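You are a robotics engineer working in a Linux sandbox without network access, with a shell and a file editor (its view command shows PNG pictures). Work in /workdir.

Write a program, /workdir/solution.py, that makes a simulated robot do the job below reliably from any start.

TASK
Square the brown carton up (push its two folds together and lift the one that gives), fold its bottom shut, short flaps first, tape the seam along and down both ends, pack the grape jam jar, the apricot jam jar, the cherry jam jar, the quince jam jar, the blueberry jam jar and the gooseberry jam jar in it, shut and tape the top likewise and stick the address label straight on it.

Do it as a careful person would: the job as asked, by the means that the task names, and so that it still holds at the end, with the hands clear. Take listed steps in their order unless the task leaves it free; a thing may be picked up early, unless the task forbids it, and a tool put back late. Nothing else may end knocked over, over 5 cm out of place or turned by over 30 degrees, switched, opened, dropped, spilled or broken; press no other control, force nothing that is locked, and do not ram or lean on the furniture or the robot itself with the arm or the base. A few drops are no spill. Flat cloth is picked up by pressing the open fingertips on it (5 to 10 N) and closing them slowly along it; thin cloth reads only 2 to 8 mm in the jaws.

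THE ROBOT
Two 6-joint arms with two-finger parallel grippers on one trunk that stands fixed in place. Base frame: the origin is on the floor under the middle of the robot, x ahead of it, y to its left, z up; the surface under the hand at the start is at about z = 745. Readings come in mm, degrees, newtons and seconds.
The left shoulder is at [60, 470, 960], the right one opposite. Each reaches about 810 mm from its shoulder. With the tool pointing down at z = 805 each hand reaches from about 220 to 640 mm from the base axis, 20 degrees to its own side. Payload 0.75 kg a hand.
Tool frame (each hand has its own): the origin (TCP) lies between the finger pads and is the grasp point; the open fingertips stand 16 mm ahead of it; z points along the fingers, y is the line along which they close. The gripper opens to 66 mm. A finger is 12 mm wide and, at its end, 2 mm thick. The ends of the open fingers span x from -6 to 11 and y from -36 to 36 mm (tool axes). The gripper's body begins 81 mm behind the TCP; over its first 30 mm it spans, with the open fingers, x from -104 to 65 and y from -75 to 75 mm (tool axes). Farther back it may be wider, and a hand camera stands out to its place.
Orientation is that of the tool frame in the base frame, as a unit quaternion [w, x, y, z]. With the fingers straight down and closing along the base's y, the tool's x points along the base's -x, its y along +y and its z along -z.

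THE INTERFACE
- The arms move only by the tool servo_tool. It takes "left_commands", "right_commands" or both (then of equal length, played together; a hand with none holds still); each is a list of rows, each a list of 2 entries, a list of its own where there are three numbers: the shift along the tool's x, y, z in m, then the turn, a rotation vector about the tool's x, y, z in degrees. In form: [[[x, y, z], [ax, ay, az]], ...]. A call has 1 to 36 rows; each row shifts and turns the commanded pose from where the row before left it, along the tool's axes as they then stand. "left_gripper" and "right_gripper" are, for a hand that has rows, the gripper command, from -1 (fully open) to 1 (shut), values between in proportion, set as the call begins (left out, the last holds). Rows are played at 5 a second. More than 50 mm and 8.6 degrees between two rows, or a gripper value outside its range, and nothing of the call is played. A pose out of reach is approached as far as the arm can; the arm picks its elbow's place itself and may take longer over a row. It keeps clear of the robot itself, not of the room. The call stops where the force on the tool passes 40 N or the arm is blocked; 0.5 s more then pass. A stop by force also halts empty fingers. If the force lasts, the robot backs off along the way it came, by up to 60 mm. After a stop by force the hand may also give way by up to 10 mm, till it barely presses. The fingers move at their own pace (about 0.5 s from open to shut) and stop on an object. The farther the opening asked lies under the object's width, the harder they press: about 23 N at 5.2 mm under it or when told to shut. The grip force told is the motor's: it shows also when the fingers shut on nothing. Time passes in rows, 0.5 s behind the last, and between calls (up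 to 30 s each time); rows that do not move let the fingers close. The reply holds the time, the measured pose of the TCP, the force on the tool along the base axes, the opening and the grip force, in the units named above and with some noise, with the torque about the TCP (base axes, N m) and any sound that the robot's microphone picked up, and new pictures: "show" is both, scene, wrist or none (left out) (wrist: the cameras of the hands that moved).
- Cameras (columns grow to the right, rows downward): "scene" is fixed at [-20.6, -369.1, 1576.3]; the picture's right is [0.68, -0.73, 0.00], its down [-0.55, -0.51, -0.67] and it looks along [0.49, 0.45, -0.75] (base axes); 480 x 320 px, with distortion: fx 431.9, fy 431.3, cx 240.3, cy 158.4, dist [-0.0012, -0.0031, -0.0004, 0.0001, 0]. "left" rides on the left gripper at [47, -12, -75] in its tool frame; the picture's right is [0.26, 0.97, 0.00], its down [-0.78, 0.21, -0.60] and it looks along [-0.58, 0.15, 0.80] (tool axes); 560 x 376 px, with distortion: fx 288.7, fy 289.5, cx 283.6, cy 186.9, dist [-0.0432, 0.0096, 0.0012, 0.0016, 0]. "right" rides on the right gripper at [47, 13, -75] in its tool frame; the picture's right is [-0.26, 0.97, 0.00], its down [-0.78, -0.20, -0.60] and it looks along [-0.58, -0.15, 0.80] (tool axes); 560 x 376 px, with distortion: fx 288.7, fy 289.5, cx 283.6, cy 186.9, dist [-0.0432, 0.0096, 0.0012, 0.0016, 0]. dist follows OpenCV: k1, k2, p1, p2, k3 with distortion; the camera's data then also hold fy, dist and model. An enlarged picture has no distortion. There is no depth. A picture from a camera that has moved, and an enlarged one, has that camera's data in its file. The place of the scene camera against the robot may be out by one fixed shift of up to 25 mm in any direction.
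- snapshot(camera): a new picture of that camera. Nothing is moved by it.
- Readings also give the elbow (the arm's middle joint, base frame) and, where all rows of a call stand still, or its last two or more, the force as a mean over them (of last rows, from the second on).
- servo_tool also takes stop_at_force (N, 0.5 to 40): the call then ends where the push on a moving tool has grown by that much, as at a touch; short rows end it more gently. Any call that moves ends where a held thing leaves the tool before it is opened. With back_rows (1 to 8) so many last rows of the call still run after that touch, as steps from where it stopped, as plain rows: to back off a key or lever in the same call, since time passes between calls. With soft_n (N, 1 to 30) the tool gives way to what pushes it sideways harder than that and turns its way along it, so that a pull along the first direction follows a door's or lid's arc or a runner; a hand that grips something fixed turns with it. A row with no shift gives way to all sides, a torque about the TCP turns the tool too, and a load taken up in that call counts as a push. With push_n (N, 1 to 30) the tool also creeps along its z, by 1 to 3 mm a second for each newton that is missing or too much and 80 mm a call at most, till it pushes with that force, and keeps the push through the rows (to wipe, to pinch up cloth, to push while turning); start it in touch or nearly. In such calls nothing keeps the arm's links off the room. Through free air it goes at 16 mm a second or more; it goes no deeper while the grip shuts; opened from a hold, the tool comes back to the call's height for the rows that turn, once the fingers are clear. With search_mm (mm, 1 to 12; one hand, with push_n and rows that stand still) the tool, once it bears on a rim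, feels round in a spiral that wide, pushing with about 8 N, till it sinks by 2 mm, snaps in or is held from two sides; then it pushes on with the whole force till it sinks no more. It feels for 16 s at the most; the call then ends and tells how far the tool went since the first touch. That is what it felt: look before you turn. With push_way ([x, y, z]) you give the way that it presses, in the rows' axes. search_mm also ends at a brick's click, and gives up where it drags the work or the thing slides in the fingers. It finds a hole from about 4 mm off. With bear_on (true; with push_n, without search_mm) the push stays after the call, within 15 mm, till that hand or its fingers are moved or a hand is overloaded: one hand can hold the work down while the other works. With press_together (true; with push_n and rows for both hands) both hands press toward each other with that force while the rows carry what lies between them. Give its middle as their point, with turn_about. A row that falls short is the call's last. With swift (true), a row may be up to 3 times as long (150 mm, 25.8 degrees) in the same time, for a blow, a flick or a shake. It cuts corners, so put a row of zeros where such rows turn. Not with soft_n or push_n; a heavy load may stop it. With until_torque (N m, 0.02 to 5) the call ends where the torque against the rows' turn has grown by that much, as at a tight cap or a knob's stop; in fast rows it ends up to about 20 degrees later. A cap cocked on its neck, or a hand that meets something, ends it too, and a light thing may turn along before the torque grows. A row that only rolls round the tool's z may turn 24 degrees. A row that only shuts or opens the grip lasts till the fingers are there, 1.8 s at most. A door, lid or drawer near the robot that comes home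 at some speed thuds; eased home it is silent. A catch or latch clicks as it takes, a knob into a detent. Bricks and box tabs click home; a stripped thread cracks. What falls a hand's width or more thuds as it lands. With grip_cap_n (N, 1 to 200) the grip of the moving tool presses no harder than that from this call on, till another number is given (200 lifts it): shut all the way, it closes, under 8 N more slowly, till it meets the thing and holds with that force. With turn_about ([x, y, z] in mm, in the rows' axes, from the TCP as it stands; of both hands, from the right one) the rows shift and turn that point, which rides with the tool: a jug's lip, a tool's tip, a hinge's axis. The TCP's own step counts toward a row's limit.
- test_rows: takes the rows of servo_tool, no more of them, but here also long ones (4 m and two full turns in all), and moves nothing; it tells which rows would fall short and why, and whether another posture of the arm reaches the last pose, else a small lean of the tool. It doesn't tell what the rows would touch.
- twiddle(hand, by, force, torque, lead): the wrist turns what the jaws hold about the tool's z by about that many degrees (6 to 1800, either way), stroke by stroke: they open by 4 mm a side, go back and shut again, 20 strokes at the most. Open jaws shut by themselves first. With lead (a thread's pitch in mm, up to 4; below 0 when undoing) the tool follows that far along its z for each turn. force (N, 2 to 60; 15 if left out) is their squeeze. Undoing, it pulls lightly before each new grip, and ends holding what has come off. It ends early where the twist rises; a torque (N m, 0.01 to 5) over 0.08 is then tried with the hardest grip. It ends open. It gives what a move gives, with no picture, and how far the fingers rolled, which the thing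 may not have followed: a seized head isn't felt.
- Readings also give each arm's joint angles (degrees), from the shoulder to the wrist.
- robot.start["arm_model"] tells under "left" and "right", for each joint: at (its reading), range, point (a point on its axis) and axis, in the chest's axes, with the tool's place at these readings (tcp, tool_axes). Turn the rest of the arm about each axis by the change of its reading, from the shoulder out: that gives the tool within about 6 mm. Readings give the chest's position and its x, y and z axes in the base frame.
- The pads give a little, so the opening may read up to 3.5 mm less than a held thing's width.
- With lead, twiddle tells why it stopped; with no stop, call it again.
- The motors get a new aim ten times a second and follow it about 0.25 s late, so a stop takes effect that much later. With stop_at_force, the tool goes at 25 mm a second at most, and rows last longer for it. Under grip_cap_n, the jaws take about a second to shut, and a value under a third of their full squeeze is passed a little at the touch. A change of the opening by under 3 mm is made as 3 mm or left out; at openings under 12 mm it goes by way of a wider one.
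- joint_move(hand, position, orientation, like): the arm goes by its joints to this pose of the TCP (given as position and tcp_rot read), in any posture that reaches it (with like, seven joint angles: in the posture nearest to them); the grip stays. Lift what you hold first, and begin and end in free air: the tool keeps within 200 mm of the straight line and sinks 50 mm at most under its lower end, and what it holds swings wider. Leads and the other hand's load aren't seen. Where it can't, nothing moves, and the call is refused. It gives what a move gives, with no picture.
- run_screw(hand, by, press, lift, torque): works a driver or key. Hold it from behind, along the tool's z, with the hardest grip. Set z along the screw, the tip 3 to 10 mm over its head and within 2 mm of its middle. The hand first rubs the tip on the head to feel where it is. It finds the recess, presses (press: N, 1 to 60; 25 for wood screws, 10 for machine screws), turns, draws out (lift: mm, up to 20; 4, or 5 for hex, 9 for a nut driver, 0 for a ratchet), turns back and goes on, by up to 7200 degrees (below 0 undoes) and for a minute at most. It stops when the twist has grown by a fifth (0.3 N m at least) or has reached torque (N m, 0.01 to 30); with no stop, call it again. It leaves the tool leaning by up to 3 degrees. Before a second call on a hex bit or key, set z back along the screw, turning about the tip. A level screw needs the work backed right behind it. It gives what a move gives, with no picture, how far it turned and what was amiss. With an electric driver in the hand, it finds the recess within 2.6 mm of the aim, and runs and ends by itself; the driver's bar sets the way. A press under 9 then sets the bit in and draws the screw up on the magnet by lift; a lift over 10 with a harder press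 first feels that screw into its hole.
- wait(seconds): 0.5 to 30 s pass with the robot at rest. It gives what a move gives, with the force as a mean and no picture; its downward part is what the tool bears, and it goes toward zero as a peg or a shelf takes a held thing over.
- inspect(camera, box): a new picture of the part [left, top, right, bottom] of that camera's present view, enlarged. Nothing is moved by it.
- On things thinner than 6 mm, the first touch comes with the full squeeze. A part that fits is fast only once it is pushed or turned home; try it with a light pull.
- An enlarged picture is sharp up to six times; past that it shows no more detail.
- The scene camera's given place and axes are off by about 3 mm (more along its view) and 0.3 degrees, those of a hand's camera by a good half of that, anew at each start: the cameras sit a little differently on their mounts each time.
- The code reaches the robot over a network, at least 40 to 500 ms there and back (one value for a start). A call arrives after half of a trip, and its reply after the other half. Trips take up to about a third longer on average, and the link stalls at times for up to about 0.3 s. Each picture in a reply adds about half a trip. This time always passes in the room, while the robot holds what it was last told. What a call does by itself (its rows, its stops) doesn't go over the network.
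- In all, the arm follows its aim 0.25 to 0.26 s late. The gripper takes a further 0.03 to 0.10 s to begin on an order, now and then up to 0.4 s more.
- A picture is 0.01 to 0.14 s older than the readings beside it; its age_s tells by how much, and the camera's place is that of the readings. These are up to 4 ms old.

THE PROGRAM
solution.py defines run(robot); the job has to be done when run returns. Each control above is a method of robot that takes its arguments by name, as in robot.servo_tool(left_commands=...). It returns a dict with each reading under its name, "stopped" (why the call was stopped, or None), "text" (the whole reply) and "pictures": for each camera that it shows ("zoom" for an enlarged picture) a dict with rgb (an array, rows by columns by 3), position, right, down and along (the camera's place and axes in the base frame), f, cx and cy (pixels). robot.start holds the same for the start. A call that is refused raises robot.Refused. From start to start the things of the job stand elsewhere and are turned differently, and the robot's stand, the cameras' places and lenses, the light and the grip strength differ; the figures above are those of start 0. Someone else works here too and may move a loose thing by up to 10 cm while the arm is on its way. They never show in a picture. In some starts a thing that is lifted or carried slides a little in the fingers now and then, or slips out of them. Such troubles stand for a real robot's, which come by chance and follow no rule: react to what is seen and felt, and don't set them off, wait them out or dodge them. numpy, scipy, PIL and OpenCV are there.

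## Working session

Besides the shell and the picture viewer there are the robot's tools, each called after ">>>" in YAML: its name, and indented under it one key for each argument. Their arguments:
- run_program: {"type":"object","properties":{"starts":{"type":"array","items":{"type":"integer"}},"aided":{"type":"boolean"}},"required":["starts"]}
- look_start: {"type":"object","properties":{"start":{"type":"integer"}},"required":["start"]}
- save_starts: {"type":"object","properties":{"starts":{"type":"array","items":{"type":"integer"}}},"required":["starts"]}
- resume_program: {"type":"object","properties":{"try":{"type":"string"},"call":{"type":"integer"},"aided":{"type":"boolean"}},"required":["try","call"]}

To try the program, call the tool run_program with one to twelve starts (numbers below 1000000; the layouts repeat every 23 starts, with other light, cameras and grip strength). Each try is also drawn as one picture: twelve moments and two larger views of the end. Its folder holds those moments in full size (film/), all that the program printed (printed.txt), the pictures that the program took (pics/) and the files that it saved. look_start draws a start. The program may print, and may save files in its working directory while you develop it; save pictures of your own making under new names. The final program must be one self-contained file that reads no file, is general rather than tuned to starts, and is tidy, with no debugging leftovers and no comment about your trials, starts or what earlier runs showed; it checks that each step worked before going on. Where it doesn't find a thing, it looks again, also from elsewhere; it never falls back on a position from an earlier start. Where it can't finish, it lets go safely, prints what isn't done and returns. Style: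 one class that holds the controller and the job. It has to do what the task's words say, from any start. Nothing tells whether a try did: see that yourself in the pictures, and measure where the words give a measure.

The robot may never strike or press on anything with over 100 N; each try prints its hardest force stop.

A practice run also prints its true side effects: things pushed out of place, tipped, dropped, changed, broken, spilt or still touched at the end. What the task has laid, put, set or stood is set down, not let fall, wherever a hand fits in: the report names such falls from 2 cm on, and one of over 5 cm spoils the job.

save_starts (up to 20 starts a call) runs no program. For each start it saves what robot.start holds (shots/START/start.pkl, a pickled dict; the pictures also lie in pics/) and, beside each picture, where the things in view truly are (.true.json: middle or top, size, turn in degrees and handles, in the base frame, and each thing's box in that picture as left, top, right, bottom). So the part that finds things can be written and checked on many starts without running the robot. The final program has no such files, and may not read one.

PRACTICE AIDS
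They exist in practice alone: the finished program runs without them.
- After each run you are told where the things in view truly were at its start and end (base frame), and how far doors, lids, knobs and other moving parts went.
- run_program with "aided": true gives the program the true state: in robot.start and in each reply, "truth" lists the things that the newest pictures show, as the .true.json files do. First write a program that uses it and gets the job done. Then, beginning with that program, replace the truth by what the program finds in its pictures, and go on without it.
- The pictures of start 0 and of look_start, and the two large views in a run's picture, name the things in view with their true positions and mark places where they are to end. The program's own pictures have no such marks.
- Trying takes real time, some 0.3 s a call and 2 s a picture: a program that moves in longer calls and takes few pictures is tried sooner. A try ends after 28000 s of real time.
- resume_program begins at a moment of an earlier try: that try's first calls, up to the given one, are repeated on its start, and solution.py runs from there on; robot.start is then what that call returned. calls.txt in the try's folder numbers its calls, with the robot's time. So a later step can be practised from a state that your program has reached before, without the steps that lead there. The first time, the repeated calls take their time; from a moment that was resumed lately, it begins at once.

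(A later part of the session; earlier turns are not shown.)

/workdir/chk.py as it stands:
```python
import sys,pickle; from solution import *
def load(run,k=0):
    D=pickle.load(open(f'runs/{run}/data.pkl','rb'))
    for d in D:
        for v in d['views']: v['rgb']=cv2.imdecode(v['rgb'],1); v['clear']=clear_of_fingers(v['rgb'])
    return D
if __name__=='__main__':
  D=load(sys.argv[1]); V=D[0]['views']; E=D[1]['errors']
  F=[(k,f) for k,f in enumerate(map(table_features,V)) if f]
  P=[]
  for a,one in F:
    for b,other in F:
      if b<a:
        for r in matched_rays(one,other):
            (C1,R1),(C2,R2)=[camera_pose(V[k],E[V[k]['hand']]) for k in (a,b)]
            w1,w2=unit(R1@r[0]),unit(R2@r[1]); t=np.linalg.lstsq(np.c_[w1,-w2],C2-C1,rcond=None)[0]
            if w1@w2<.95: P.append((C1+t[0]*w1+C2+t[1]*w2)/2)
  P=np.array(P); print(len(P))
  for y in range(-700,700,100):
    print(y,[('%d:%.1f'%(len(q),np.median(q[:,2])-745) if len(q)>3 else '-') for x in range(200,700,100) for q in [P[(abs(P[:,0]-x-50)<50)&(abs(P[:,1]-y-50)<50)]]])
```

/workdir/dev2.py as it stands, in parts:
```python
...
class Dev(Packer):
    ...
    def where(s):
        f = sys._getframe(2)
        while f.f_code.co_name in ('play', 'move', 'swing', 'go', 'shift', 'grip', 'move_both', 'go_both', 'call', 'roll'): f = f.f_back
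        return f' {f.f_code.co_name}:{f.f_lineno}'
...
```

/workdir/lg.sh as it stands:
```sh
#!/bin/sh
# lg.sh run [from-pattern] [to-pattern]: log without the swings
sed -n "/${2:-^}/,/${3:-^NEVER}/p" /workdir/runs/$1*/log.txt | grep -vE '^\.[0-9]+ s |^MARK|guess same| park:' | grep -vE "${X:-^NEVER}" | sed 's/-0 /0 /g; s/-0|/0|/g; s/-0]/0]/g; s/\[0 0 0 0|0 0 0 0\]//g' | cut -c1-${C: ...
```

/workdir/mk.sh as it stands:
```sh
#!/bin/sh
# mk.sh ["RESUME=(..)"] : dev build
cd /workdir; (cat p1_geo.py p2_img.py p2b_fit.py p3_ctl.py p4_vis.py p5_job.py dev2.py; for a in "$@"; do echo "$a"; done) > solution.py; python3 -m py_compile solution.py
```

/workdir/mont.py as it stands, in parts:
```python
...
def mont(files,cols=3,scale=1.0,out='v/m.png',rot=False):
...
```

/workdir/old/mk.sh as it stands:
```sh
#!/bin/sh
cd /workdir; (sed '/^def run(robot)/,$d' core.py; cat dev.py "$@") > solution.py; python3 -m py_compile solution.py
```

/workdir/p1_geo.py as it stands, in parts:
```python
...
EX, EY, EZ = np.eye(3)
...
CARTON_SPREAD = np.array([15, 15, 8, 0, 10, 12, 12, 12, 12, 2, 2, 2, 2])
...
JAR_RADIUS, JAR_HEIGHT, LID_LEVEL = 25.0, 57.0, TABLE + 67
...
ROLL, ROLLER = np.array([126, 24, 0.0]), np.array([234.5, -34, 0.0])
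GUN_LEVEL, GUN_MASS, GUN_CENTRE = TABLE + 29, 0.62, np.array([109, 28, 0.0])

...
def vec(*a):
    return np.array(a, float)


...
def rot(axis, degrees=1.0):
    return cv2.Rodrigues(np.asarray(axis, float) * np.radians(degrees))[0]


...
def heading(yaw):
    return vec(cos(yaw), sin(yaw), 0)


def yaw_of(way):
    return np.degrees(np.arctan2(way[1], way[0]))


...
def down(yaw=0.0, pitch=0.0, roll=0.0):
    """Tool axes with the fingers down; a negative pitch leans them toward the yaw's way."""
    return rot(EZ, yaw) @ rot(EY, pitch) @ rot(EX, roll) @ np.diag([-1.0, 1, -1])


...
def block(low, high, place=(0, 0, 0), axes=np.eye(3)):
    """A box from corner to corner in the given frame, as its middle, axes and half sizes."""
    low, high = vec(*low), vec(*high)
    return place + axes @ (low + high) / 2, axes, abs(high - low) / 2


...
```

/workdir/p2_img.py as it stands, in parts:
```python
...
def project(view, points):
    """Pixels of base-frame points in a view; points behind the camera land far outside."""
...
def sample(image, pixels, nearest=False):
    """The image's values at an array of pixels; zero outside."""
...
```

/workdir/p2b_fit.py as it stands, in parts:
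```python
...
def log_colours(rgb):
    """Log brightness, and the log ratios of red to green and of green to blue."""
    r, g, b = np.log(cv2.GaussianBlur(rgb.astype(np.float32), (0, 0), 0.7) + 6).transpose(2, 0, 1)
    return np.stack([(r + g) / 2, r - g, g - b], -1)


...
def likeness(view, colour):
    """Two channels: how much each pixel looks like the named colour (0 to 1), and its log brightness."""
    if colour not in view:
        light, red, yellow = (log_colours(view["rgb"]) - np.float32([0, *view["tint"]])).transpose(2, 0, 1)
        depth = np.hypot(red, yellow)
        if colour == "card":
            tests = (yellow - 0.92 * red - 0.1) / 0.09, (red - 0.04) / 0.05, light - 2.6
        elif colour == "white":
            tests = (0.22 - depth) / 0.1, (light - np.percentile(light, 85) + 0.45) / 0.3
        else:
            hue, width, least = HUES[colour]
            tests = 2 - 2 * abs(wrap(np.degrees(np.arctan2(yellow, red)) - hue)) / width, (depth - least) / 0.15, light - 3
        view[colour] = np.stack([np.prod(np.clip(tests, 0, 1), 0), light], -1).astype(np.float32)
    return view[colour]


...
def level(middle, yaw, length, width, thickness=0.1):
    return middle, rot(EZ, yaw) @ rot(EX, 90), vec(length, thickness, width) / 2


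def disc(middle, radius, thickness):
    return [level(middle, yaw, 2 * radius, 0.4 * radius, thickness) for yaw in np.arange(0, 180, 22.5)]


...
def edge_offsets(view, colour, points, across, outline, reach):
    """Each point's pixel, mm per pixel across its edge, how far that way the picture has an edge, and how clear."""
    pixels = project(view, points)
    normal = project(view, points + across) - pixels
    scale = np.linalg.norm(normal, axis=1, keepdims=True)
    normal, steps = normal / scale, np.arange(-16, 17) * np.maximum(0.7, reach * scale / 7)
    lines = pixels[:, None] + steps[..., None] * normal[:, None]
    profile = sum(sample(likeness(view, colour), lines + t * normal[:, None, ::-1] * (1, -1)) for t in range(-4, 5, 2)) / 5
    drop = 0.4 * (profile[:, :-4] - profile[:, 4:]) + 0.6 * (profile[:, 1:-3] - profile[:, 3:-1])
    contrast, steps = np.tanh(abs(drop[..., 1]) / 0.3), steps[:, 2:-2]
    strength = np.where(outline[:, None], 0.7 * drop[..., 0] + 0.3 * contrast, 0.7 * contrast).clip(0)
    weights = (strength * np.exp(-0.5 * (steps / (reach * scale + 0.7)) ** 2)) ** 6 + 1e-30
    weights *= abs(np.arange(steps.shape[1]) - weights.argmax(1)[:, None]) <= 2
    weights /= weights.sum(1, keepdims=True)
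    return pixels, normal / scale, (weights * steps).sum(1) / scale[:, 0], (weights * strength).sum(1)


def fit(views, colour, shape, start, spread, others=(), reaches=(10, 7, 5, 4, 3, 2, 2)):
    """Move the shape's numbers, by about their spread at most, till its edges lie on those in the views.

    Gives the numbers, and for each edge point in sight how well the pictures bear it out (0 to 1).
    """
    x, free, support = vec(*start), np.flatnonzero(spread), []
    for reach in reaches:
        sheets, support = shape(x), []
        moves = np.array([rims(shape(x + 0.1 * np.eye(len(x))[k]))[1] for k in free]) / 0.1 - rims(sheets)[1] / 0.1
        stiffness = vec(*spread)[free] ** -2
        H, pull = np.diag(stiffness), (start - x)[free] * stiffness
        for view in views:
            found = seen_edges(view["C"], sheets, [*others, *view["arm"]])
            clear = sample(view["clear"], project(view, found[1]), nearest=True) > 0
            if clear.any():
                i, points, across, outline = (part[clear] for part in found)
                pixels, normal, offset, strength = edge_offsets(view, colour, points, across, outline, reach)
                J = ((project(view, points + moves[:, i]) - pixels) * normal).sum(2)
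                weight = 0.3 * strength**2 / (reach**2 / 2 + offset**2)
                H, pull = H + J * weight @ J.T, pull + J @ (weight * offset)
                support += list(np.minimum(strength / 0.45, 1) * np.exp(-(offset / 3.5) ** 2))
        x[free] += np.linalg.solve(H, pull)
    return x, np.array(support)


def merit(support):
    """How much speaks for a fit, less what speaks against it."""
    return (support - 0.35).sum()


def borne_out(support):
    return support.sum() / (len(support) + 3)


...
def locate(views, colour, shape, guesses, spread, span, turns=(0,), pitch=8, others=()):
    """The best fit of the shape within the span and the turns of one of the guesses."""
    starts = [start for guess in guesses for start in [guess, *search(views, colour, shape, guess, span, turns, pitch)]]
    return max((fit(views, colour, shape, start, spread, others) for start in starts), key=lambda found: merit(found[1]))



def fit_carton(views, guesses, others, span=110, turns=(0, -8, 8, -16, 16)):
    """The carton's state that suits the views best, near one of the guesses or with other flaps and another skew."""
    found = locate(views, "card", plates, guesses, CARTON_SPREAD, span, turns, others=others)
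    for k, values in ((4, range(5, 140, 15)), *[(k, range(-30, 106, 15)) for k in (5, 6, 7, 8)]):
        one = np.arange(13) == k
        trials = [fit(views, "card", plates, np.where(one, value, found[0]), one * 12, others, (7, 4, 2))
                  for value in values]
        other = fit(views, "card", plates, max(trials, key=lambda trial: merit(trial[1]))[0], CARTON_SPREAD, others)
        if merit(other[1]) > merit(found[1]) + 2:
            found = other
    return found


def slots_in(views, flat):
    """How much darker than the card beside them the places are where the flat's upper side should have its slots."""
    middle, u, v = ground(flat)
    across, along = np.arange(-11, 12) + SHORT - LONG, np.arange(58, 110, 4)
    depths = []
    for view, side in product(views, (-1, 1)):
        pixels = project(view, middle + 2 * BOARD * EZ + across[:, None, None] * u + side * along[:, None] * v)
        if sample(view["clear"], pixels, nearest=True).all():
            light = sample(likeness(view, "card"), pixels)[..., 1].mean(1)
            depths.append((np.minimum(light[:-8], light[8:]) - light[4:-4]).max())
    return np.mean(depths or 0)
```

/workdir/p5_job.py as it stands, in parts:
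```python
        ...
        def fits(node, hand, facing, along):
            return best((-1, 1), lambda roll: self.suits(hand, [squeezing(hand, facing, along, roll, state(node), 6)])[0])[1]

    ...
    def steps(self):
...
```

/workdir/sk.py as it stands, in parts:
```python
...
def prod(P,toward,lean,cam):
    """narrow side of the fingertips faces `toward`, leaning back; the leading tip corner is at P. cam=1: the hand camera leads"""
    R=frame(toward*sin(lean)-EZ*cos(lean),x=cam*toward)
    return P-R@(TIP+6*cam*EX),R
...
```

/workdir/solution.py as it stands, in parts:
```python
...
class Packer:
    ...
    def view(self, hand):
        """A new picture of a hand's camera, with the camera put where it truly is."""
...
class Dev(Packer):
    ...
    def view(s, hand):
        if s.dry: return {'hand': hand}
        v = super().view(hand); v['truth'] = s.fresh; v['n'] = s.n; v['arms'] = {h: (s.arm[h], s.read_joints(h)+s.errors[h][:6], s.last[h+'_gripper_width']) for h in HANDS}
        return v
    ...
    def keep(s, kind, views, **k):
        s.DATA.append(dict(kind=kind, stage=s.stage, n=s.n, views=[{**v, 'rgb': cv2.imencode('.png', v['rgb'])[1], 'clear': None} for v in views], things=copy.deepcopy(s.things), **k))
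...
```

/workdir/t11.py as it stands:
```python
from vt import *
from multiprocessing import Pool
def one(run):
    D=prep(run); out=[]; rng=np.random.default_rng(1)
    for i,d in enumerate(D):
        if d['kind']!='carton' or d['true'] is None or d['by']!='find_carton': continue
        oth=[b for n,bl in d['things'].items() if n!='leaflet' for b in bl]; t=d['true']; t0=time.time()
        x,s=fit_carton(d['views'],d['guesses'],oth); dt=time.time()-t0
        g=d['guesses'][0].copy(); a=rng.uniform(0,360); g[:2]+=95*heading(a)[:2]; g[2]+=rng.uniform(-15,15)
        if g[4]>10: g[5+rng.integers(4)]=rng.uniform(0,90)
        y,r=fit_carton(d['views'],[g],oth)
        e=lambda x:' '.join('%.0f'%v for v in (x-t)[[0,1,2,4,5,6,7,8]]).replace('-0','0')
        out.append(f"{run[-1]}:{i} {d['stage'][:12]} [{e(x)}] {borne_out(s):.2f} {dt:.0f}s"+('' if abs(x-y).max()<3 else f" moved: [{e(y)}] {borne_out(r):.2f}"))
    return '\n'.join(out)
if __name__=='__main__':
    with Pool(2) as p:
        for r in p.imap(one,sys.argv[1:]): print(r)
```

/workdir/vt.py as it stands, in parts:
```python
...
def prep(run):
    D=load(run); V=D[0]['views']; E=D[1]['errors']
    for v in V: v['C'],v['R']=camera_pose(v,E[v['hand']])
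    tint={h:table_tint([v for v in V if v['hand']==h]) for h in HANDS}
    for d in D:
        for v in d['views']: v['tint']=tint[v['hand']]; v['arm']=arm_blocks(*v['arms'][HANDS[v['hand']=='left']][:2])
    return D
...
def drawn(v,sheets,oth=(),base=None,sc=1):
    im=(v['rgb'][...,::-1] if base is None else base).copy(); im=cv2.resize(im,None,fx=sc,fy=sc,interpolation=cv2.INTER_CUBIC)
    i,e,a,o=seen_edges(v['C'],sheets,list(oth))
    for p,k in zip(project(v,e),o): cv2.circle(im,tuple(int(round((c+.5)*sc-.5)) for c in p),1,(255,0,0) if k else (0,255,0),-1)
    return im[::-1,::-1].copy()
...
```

View /workdir/v/m.png

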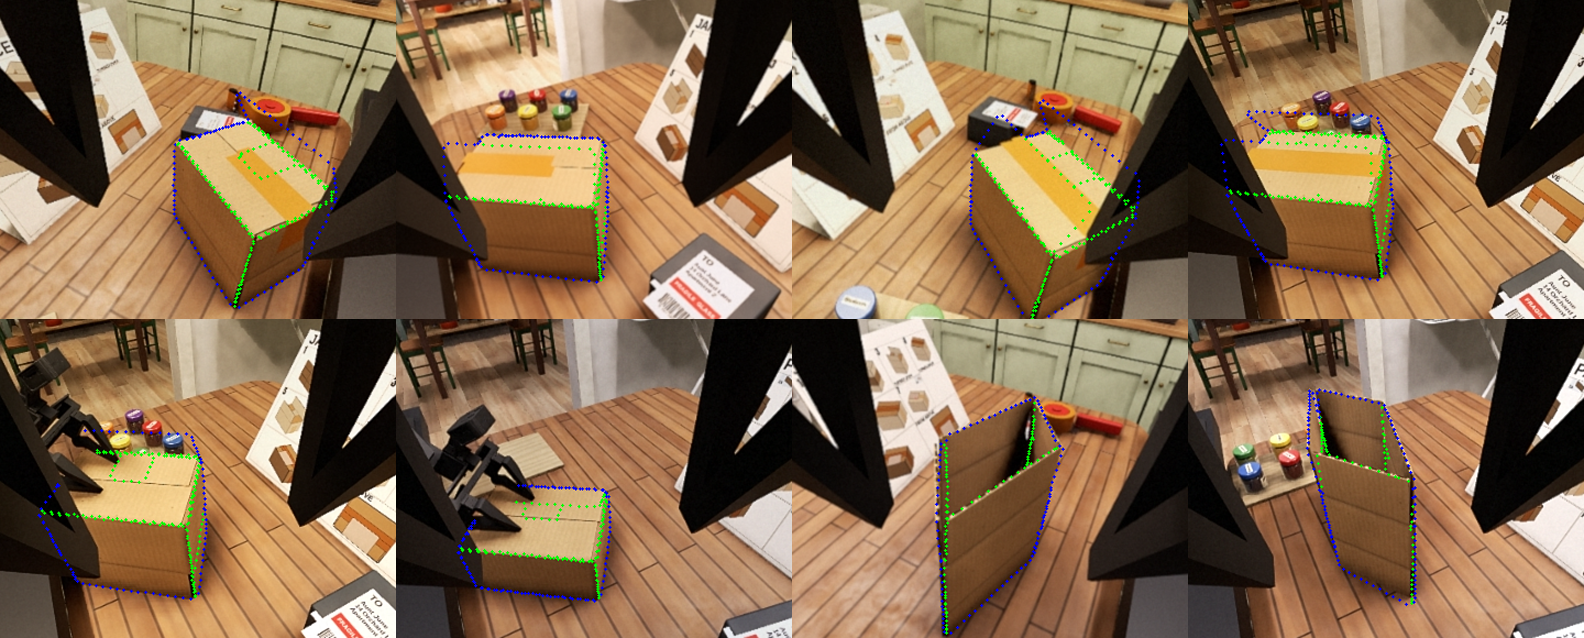

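```bash
cd /workdir && for r in 9 0; do C=130 ./lg.sh 115_start$r 'droop' 'heard' | grep -v 'hold_aside' | head -22; echo; done
```

```text
  droop 1.2 [46.8  1.1 -5.9] [93.7 18.6 -1.9]
.295 p run_tape:1341 |r [427 -58 1063] e[0.8 0.1 0.5] F[2 2 -4] w22
    roller [139.  15. -40.] vs model [ 3. 15. -0.] box [-0. -0.  0.]
.297 p run_tape:1342 |r [411 -46 1063] e[-0.3 1 0.6] F[0 3 -5] w22
    roller [118.  16. -40.] vs model [ 3. 15. -1.] box [-0. -0.  0.]
.299 p bear:701 |r [408 -44 1064] e[-2.6 3.4 1.1] F[8 3 -1] w22
.300 p bear:706 |r [407 -43 1064] e[-0.3 1.6 1.5] F[6 1 -4] w22
.301 p run_tape:1344 |r [405 -42 1090] e[-2.6 2.5 -2.3] F[5 -4 -7] w22
    roller [114.  15. -13.] vs model [ 5. 14. -1.] box [ 5. -1.  0.]
.303 p run_tape:1345 |r [397 -38 1118] e[-4.6 2.4 -1.2] F[0 0 -4] w22
    roller [102.  15.  14.] vs model [ 3. 14. -1.] box [ 5. -1.  0.]
.305 p run_tape:1346 |r [388 -30 1117] e[0.7 -0.2 2.2] F[4 6 0] w22
    roller [91. 18. 13.] vs model [ 3. 16. -1.] box [ 5. -1.  0.]
.307 p bear:701 |r [388 -30 1116] e[0.4 -0.2 1.6] F[0 2 3] w22
.308 p run_tape:1348 |r [357 -8 1116] e[3.4 -2.7 1 ] F[0 -2 2] w22
    roller [55. 15. 12.] vs model [ 3. 14. -1.] box [ 5. -1.  0.]
.315 p run_tape:1350 |r [185 117 1091] e[1.8 -1.7 -0.7] F[0 -2 2] w22 HEARD rip, rip, rip
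    roller [-92.  14.  12.] vs model [ 5. 14.  0.] box [ 5. -1.  0.]
.317 p run_tape:1351 |r [152 135 1073] e[-9.4 -0.3 -11.1] F[2 -16 -8] w22
    roller [-120.    4.   -1.] vs model [ 3. 13. -0.] box [ 5. -0.  0.]
.319 p run_tape:1352 |r [135 153 1059] e[0.9 -2.2 3.3] F[3 -14 -6] w22
    roller [-126.   13.   -0.] vs model [ 3. 15.  1.] box [ 5. -0.  0.]

  droop 1.9 [46.5 -3.  -6.6] [93.  17.5 -3.2]
.268 p run_tape:1341 |r [400 -44 1063] e[-0.9 2.3 1.8] F[3 6 -1] w22
    roller [127.   5. -37.] vs model [-5.  3.  1.] box [ 0. -0.  0.]
.270 p run_tape:1342 |r [390 -38 1061] e[3.9 -3.5 -0.4] F[2 -1 -5] w22
    roller [116.   2. -39.] vs model [-5.  3.  1.] box [0. 0. 0.]
.272 p bear:701 |r [386 -35 1062] e[0 -0.3 0 ] F[5 -4 -4] w22
.273 p run_tape:1344 |r [382 -31 1089] e[-4.6 3.3 -2.3] F[8 4 -3] w22 HEARD rip
    roller [115.   6. -11.] vs model [4. 7. 1.] box [-0.  0.  0.]
.275 p run_tape:1345 |r [375 -28 1116] e[-5.2 2.4 -1.1] F[-1 -2 -6] w22
    roller [101.   6.  15.] vs model [-1.  8.  0.] box [-0.  0.  0.]
.277 p run_tape:1346 |r [365 -18 1114] e[-1.8 1.5 0.9] F[3 6 -1] w22
    roller [88.  8. 13.] vs model [-1.  7.  0.] box [-0.  0.  0.]
.279 p bear:701 |r [365 -19 1114] e[-1.8 0.5 0 ] F[0 0 2] w22 HEARD rip
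.280 p run_tape:1348 |r [335 3 1112] e[1.4 -2.4 -1.7] F[-2 -4 0] w22 HEARD rip
    roller [53.  1. 11.] vs model [-0.  4.  1.] box [-0.  0.  0.]
.287 p run_tape:1350 |r [167 130 1088] e[1.3 -1.9 -2.3] F[0 -2 0] w22 HEARD rip, rip, rip, rip
    roller [-94.   1.  11.] vs model [-0.  2.  2.] box [ 0. -0.  0.]
.289 p run_tape:1351 |r [134 149 1071] e[-11 0.5 -10.2] F[3 -18 -9] w22
    roller [-123.   -7.    1.] vs model [-2.  2.  1.] box [ 0. -0.  0.]
.291 p run_tape:1352 |r [117 168 1052] e[-0.8 -0.8 -0.6] F[-1 3 -4] w22
    roller [-128.    2.   -2.] vs model [-1.  3.  3.] box [ 0. -0.  0.]
.293 p run_tape:1353 |r [118 169 1032] e[0.1 0.5 -0.8] F[0 7 -4] w22
```

```bash
cd /workdir && python3 - <<'E'
s=open('/workdir/p2b_fit.py').read()
s=s.replace('''                support += list(np.minimum(strength / 0.45, 1) * np.exp(-(offset / 3.5) ** 2))
''','''                inside = sample(likeness(view, colour), project(view, points - 5 * across))[:, 0] > 0.15
                support += list(np.where(inside | ~outline, np.minimum(strength / 0.45, 1) * np.exp(-(offset / 3.5) ** 2), -0.3))
''')
a=s.index('def fit_carton'); b=s.index('def slots_in')
s=s[:a]+'''def fit_carton(views, guesses, others, span=110, turns=(0, -8, 8, -16, 16)):
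    """The carton's state that suits the views best, near one of the guesses or with other flaps and another skew."""
    def from_(start, spread=CARTON_SPREAD, **options):
        return fit(views, "card", plates, start, spread, others, **options)

    found = locate(views, "card", plates, guesses, CARTON_SPREAD, span, turns, others=others)
    for k, values in ((4, range(5, 140, 15)), *[(k, range(-30, 106, 15)) for k in (5, 6, 7, 8)]):
        one = np.arange(13) == k
        start = likeliest([from_(np.where(one, value, found[0]), one * 12, reaches=(7, 4, 2)) for value in values])[0]
        found = likeliest([found, from_(start)], 5)
    for jolt in np.random.default_rng(0).normal(0, 0.35, (8, 13)) * CARTON_SPREAD * (np.arange(13) < 5):
        found = likeliest([found, from_(found[0] + jolt)], 2)
    return found


'''+s[b:]
s=s.replace('''def borne_out(support):''','''def likeliest(fits, lead=0):
    """The fit with the most merit, given the first one's lead."""
    return fits[np.argmax([merit(support) + lead * (k == 0) for k, (_, support) in enumerate(fits)])]


def borne_out(support):''')
s=s.replace('''    return max((fit(views, colour, shape, start, spread, others) for start in starts), key=lambda found: merit(found[1]))''','''    return likeliest([fit(views, colour, shape, start, spread, others) for start in starts], 1)''')
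open('/workdir/p2b_fit.py','w').write(s)
E
./mk.sh; OMP_NUM_THREADS=1 python3 t11.py 115_start3 115_start9 115_start0 | awk '{print}' | grep -E 'moved|stand|find|[0-9][0-9] [-0-9]*\]|[0-9][0-9]\]|[0-9][0-9] [-0-9]* [-0-9]*\]|[0-9][0-9] [-0-9]* [-0-9]* [-0-9]*\]'
```

```text
3:2 finding the  [1 -1 0 -1 0 -3 2 2] 0.90 2s
3:5 opening the  [1 -1 0 0 3 9 -3 -2] 0.85 2s moved: [1 -1 0 0 3 6 -4 -2] 0.85
3:7 standing it  [2 -2 0 1 4 2 -1 1] 0.83 2s
3:13 placing it [2 -1 -1 2 1 -1 -2 1] 0.83 2s moved: [2 -1 -1 2 1 -1 2 2] 0.84
3:14 shutting and [2 -1 -1 2 1 -1 -3 1] 0.84 2s moved: [2 -1 -1 2 1 -2 1 2] 0.84
3:16 shutting and [3 2 -1 2 -4 2 3 2] 0.84 2s moved: [2 1 -1 2 -4 2 3 -2] 0.84
3:22 shutting and [2 1 0 1 1 -2 0 0] 0.80 1s moved: [2 1 0 1 2 -2 -22 -86] 0.74
3:60 shutting and [1 0 0 2 0 0 0 0] 0.88 1s moved: [1 0 0 2 0 0 0 -33] 0.87
3:65 shutting and [1 0 0 1 -6 0 -3 2] 0.86 2s moved: [1 0 0 1 -2 0 6 2] 0.79
9:2 finding the  [-5 -2 -1 0 0 1 4 -2] 0.71 2s
9:6 opening the  [-4 -3 0 -3 -2 -4 4 1] 0.73 2s moved: [-4 -1 0 -4 1 1 6 4] 0.75
9:9 opening the  [-3 -3 0 -1 -1 3 -4 -2] 0.65 2s moved: [-4 -2 0 -2 29 2 -3 0] 0.66
9:11 standing it  [-3 -2 -1 -1 0 0 0 1] 0.81 2s
9:17 placing it [-1 -2 -1 2 1 1 1 -2] 0.84 2s moved: [-1 -2 0 1 1 1 1 -5] 0.83
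9:33 shutting and [-3 -2 -1 1 1 -2 1 -1] 0.71 2s moved: [-3 -1 -1 0 4 -2 2 -2] 0.71
0:2 finding the  [2 -2 1 1 -1 4 10 -8] 0.43 2s
0:7 standing it  [0 -3 -1 -1 0 -1 0 0] 0.79 2s
0:15 placing it [2 -5 -1 2 0 -1 2 1] 0.83 2s moved: [0 -4 0 2 0 2 3 0] 0.83
0:22 shutting and [0 -3 -1 0 3 1 0 -1] 0.82 2s moved: [1 -4 0 1 3 1 -4 -1] 0.81
0:29 shutting and [3 -3 -1 2 -61 -6 -12 -6] 0.67 2s moved: [3 -3 -1 2 -66 -8 -38 -8] 0.65
```

```bash
cd /workdir && cat > t13.py <<'E'
from vt import *
ims=[]
for r in '390':
    D=prep('115_start'+r)
    for d in D:
        if d['kind'] in('grasp','held') and d['true']:
            g=d['true']; p,R=d['pose']; H=(vec(*g['handles'][0])-p)@R; C=(vec(*g['centre'])-p)@R; G=down(0,-34); print(r,d['kind'],G@H,G@(C-H),g.get('tilt'))
        if d['kind']=='grasp':
            v=d['views'][0]; ims.append((255*(v['rgb'][::-1,::-1,::-1]/255.)**.55).astype(np.uint8).copy())
mont(ims,2,1.2)
E
python3 t13.py
```

```text
3 grasp [-47.2   0.    8.2] [93.6 17.5 -2.7] 16
3 held [-43.3  -0.4  10. ] [93.5 15.5 -2.5] 90
3 grasp [-47.   -0.    7.8] [93.5 18.8 -2.2] 16
3 held [-46.2  -0.8  11.1] [93.7 17.  -3.5] 90
9 grasp [-46.7  -1.1   6.9] [93.7 18.6 -1.9] 17
9 held [-50.8   0.7   5. ] [92.7 17.6 -8.6] 94
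0 grasp [-46.3   3.    8.1] [93.  17.5 -3.2] 16
0 held [-49.6  -3.1   7.8] [93.  17.5 -4.8] 90
```

View /workdir/v/m.png

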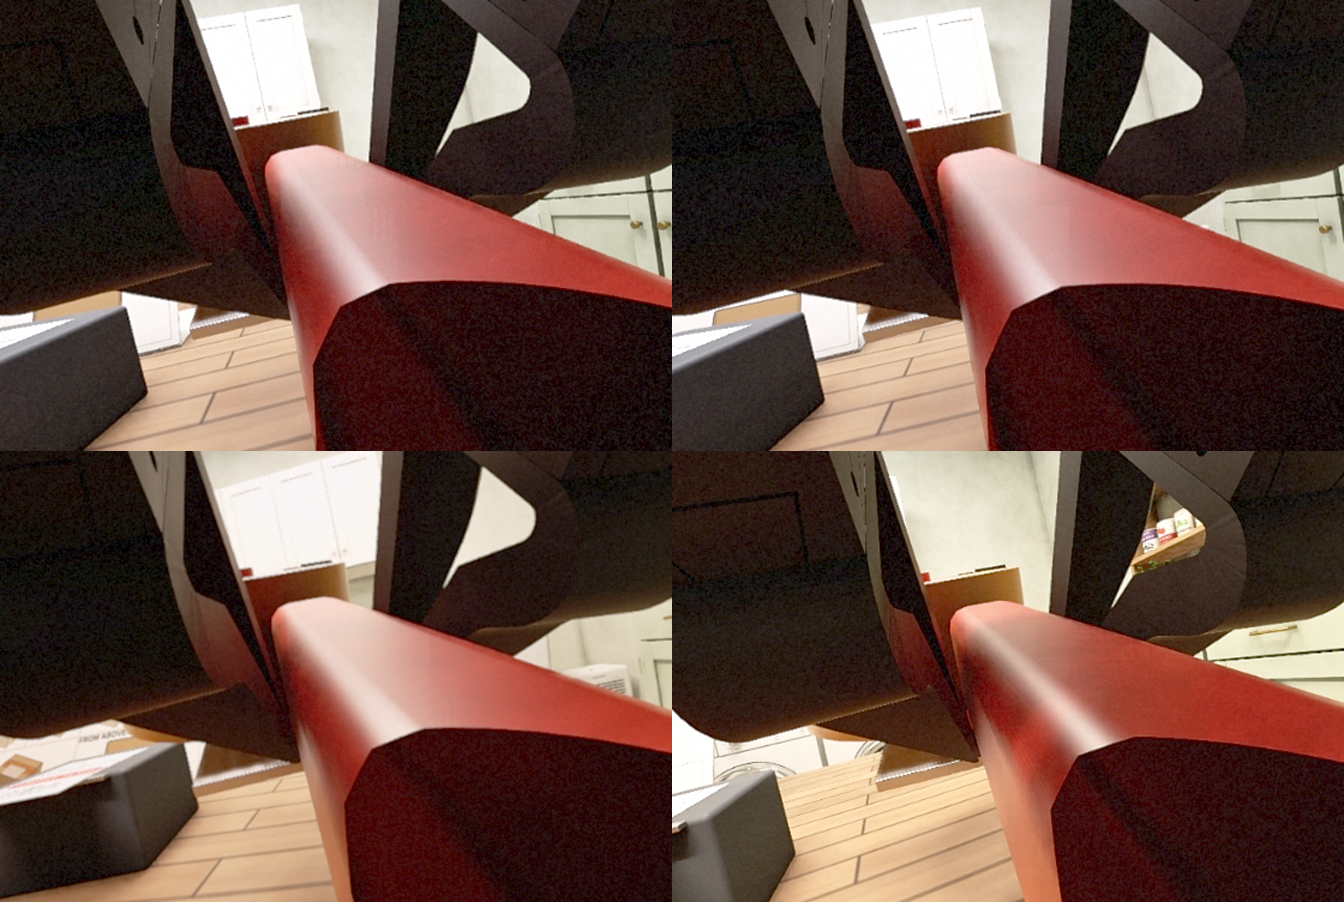

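```bash
cd /workdir && python3 - <<'E'
s=open('/workdir/p2b_fit.py').read()
s+='''

def seat_of(x):
    """The point of the gun at the TCP and the tool's axes, in the gun's frame, from that point's x and z and the pitch."""
    return vec(x[0], 0, x[1]), down(0, -x[2])


def fit_seat(view, guess):
    """How the gun sits in the jaws. Its handle is so near the camera that it is fitted at five times its size."""
    def handle(x):
        point, R = seat_of(x)
        return [(5 * (vec(20, 0, 0) - point) @ R, R.T @ rot(EX, -yaw_of(corner[::-1])), 5 * vec(length, 0.01, np.hypot(*corner)))
                for y, z, length in HANDLE_EDGES for corner in ((y, z), (-y, z))]

    p, R = view["tool"]
    near = {**view, "C": 5 * (view["C"] - p) @ R, "R": R.T @ view["R"], "arm": []}
    return likeliest([fit([near], "red", handle, guess + vec(0, 0, turn), (4, 3, 5), reaches=(20, 15, 10, 7, 5, 3, 2))
                      for turn in (0, 4, -4, 8, 13, 19)])
'''
open('/workdir/p2b_fit.py','w').write(s)
s=open('/workdir/p1_geo.py').read()
s=s.replace('''GUN_LEVEL, GUN_MASS''','''HANDLE_EDGES = ((11, 10, 48), (9.5, 13.5, 49), (6, 15, 48))
GUN_LEVEL, GUN_MASS''')
open('/workdir/p1_geo.py','w').write(s)
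E
./mk.sh; cat > t13.py <<'E'
from vt import *
import solution as S
ims=[]
for r in '390':
    D=prep('115_start'+r)
    for d in D:
        if d['kind']=='grasp':
            v=d['views'][0]; v['tool']=d['pose']; keep=[]
            f0=S.fit
            def spy(views,c,shape,*a,**k): keep[:]=views[0],shape; return f0(views,c,shape,*a,**k)
            S.fit=spy; t0=time.time(); x,s=fit_seat(v,vec(47,-7,35)); S.fit=f0
            print(r,x,'%.2f'%borne_out(s),len(s),'true',d['grasp'][0],np.degrees(np.arctan2(d['grasp'][1][0,2],-d['grasp'][1][2,2])).round(1),round(time.time()-t0,1))
            ims.append(drawn(keep[0],keep[1](x),base=(255*(v['rgb'][...,::-1]/255.)**.55).astype(np.uint8),sc=1.5)[130:,250:])
mont(ims,2,1)
E
python3 t13.py
```

```text
3 [46.9 -9.5 35.7] 0.44 171 true [47.5 -0.  -6.9] 35.6 0.1
3 [47.2 -9.  36. ] 0.42 181 true [47.2  0.  -6.7] 35.3 0.1
9 [46.4 -8.6 35.6] 0.49 150 true [46.8  1.1 -5.9] 35.2 0.1
0 [47.6 -8.7 36.5] 0.51 157 true [46.5 -3.  -6.6] 35.9 0.1
```

View /workdir/v/m.png

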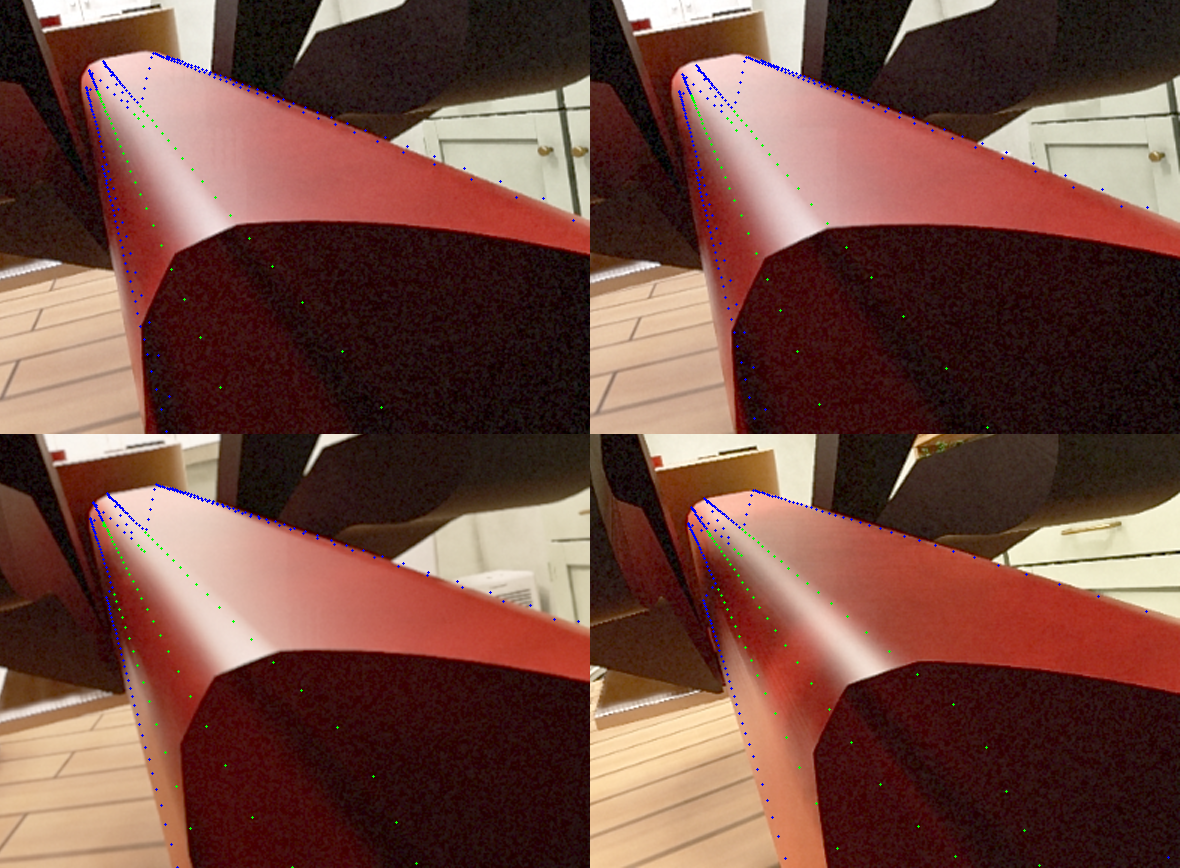

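```bash
cd /workdir && python3 - <<'E'
s=open('/workdir/p2b_fit.py').read()
a=s.index('        return [(5 * (vec(20, 0, 0)'); b=s.index('    p, R = view["tool"]')
s=s[:a]+'''        return [(5 * (middle - point) @ R, R.T @ axes, 5 * half)
                for middle, axes, half in (level(vec(20, 0, 13), 0, 98, 13), block((-29, 10.9, -9), (67, 11, 8)))]

'''+s[b:]
open('/workdir/p2b_fit.py','w').write(s)
s=open('/workdir/p1_geo.py').read()
s=s.replace('''HANDLE_EDGES = ((11, 10, 48), (9.5, 13.5, 49), (6, 15, 48))
''','')
open('/workdir/p1_geo.py','w').write(s)
E
./mk.sh; python3 t13.py; cat > t14.py <<'E'
from vt import *
for r in '390':
    D=prep('115_start'+r)
    for d in D:
        k=d['kind']; V=d['views']
        if k in('gun','gun_near'):
            g=d['true']; t=vec(*g['handles'][0][:2],g['yaw']); x,s=locate(V,'red',gun_shape,[t+(4,-4,2)],(10,10,8),110,range(-24,25,8))
            print(r,k,(x-t)[:2]@rot(EZ,t[2])[:2,:2],round((x-t)[2],1),'%.2f'%borne_out(s),len(s))
        if k in('label','label_near'):
            g=d['true']; t=vec(*g['centre'][:2],g['yaw']+90); x,s=locate(V,'white',label_shape,[t+(4,-4,2)],(10,10,8),110,range(-24,25,8))
            print(r,k,(x-t),'%.2f'%borne_out(s),len(s))
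        if k=='jar':
            t=vec(*d['true']['centre'][:2],0); x,s=locate(V,d['name'],lid_shape,[t+(4,-4,0)],(10,10,0),40)
            print(r,d['name'],(x-t)[:2],'%.2f'%borne_out(s),len(s))
E
python3 t14.py
```

```text
3 [ 46.7 -11.5  35.6] 0.36 99 true [47.5 -0.  -6.9] 35.6 0.1
3 [ 46.8 -11.   35.9] 0.34 110 true [47.2  0.  -6.7] 35.3 0.1
9 [ 46.8 -10.4  35.6] 0.38 77 true [46.8  1.1 -5.9] 35.2 0.1
0 [ 46.7 -10.5  36.5] 0.42 106 true [46.5 -3.  -6.6] 35.9 0.1
3 gun [4.6 0.2] 1.3 0.86 38
3 gun_near [ 3.9 -0.7] 1.6 0.70 41
3 grape [ 1.5 -1.3] 0.76 16
3 apricot [ 0.7 -2.8] -0.13 16
3 cherry [ 1.1 -0.4] 0.80 16
3 quince [1.2 0.3] 0.84 16
3 blueberry [ 0.5 -1.9] 0.17 15
3 gooseberry [2.2 0.9] 0.73 16
3 gun [3.7 0.4] 0.6 0.87 39
3 gun_near [15.1 -0.6] 0.1 0.61 55
3 label [0.6 0.5 0. ] 0.78 32
3 label_near [3.1 0.6 0.8] 0.68 19
9 gun [1.2 0.2] 0.4 0.81 37
9 gun_near [-0.9 -0.1] 1.0 0.63 45
9 grape [-2.4 -2.5] 0.56 16
9 apricot [ 41.1 -18.4] -0.12 15
9 cherry [-2.2 -2.8] 0.78 16
9 quince [-2. -2.] 0.79 16
0 gun [ 2.2 -2.3] 0.5 0.85 38
0 gun_near [ 0.8 -3. ] 0.5 0.66 50
0 grape [ 4.2 -4.4] 0.77 16
0 apricot [ 3.2 -4.7] -0.25 16
0 cherry [ 4.1 -3.9] 0.82 16
0 quince [ 4.5 -2.5] 0.76 16
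0 blueberry [ 2.2 -6. ] 0.36 16
0 gooseberry [ 3.2 -3.4] 0.66 16
```

```bash
cd /workdir && sed -i 's/level(vec(20, 0, 13), 0, 98, 13), block((-29, 10.9, -9), (67, 11, 8))/level(vec(20, 0, 17), 0, 98, 13), block((-29, 10.9, -13), (67, 11, 12))/' p2b_fit.py && ./mk.sh && python3 t13.py && cat > t14.py <<'E'
from vt import *
ims=[]
for r in '390':
    D=prep('115_start'+r)
    for d in D:
        k=d['kind']; V=d['views']
        if k=='jar':
            v=V[0]; p=project(v,vec(*d['true']['centre'][:2],LID_LEVEL)+np.array([17*heading(a) for a in range(0,360,30)])); c=sample(log_colours(v['rgb']),p)-(0,*v['tint']); c=np.median(c,0)
            print(r,d['name'][:4],'hue %.0f depth %.2f light %.1f;'%(yaw_of(c[1:]),np.hypot(*c[1:]),c[0]),end=' ')
            if d['name'] in('apricot','blueberry'): ims.append(v['rgb'][::-1,::-1,::-1][180:,150:450].copy())
mont(ims,5,1)
E
python3 t14.py
```

```text
3 [46.9 -7.5 35.5] 0.36 98 true [47.5 -0.  -6.9] 35.6 0.1
3 [46.7 -7.1 35.9] 0.33 114 true [47.2  0.  -6.7] 35.3 0.1
9 [46.7 -6.5 35.5] 0.39 77 true [46.8  1.1 -5.9] 35.2 0.1
0 [46.7 -6.5 36.5] 0.46 108 true [46.5 -3.  -6.6] 35.9 0.1
3 grap hue -41 depth 0.46 light 4.8; 3 apri hue 45 depth 0.30 light 5.4; 3 cher hue 10 depth 1.52 light 4.6; 3 quin hue 82 depth 1.23 light 5.4; 3 blue hue -102 depth 0.16 light 5.1; 3 goos hue 117 depth 0.67 light 4.9; 9 grap hue -33 depth 0.56 light 4.8; 9 apri hue 45 depth 0.33 light 5.3; 9 cher hue 13 depth 1.41 light 4.8; 9 quin hue 81 depth 1.21 light 5.4; 0 grap hue -46 depth 0.60 light 4.7; 0 apri hue 34 depth 0.11 light 5.5; 0 cher hue 10 depth 1.26 light 4.8; 0 quin hue 85 depth 0.82 light 5.5; 0 blue hue -101 depth 0.24 light 5.0; 0 goos hue 119 depth 0.80 light 5.0; 
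```

View /workdir/v/m.png

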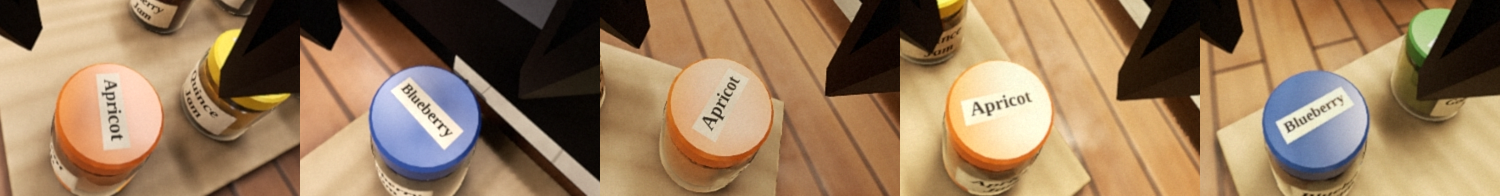

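```bash
cd /workdir && python3 - <<'E'
s=open('/workdir/p2b_fit.py').read()
s=s.replace('''contrast, steps = np.tanh(abs(drop[..., 1]) / 0.3), steps[:, 2:-2]''','''contrast, steps = np.tanh(np.linalg.norm(drop[..., 1:], axis=-1) / 0.3), steps[:, 2:-2]''')
s=s.replace('''                inside = sample(likeness(view, colour), project(view, points - 5 * across))[:, 0] > 0.15
                support += list(np.where(inside | ~outline, np.minimum(strength / 0.45, 1) * np.exp(-(offset / 3.5) ** 2), -0.3))
''','''                foreign = sample(likeness(view, colour), project(view, points - 5 * across))[:, 0] < 0.15
                support += list(np.where(foreign & outline & (colour == "card"), -0.3,
                                         np.minimum(strength / 0.45, 1) * np.exp(-(offset / 3.5) ** 2)))
''')
s=s.replace('''[level(middle, yaw, 2 * radius, 0.4 * radius, thickness) for yaw in np.arange(0, 180, 22.5)]''','''[level(middle, yaw, 2 * radius, 0.27 * radius, thickness) for yaw in range(0, 180, 15)]''')
open('/workdir/p2b_fit.py','w').write(s)
s=open('/workdir/p2_img.py').read()
s=s.replace('''"""Two channels: how much each pixel looks like the named colour (0 to 1), and its log brightness."""''','''"""How much each pixel looks like the named colour (0 to 1), and then its log colours."""''')
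s=s.replace('''np.stack([np.prod(np.clip(tests, 0, 1), 0), light], -1)''','''np.stack([np.prod(np.clip(tests, 0, 1), 0), light, red, yellow], -1)''')
open('/workdir/p2_img.py','w').write(s)
E
./mk.sh; cat > t14.py <<'E'
from vt import *
for r in '390':
    D=prep('115_start'+r)
    for d in D:
        k=d['kind']; V=d['views']
        if k=='jar':
            t=vec(*d['true']['centre'][:2],0); x,s=fit(V,d['name'],lid_shape,t+(3,-3,0),(10,10,0))
            w=[fit(V,d['name'],lid_shape,t+r_*heading(a),(10,10,0)) for a in range(0,360,30) for r_ in (25,45)]
            print(r,d['name'],(x-t)[:2],'%.2f'%borne_out(s),len(s),'wrong %.2f'%max(borne_out(q) for y,q in w if abs(y-x).max()>8))
E
python3 t14.py; OMP_NUM_THREADS=1 python3 t11.py 115_start3 115_start9 115_start0 | sed 's/moved.*//' | grep -E 'stand|find|[0-9][0-9] [-0-9]*\]|[0-9][0-9]\]|[0-9][0-9] [-0-9]* [-0-9]*\]|[0-9][0-9] [-0-9]* [-0-9]* [-0-9]*\]'
```

```text
3 grape [ 1.5 -1.1] 0.80 24 wrong 0.30
3 apricot [ 0.3 -2.7] 0.39 24 wrong 0.23
3 cherry [ 1.  -0.4] 0.84 24 wrong 0.28
3 quince [1.1 0.1] 0.88 24 wrong 0.26
3 blueberry [ 0.5 -1.9] 0.72 23 wrong 0.47
3 gooseberry [2.1 1. ] 0.77 24 wrong 0.32
9 grape [-2.6 -2.2] 0.72 24 wrong 0.27
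9 apricot [-2.5 -0.9] 0.43 24 wrong 0.23
9 cherry [-2.3 -2.8] 0.82 24 wrong 0.25
9 quince [-1.8 -2.6] 0.84 24 wrong 0.25
0 grape [ 4.2 -4.4] 0.81 24 wrong 0.31
0 apricot [ 3.2 -4.6] 0.44 24 wrong 0.24
0 cherry [ 4.1 -3.9] 0.85 24 wrong 0.31
0 quince [ 4.5 -2.4] 0.87 24 wrong 0.25
0 blueberry [ 2.2 -6. ] 0.69 24 wrong 0.26
0 gooseberry [ 3.2 -3.3] 0.77 24 wrong 0.27
3:2 finding the  [1 -1 0 -1 0 -3 2 2] 0.90 2s
3:7 standing it  [2 -2 0 1 4 2 -1 1] 0.83 2s
9:2 finding the  [-5 -2 -1 0 0 1 4 -2] 0.71 2s
9:11 standing it  [-3 -2 -1 -1 0 0 0 1] 0.81 2s
0:2 finding the  [2 -2 1 1 -1 4 10 -8] 0.43 2s
0:7 standing it  [0 -3 -1 -1 0 -1 0 0] 0.79 2s
0:29 shutting and [3 -3 -1 2 -61 -6 -12 -6] 0.67 2s 
```

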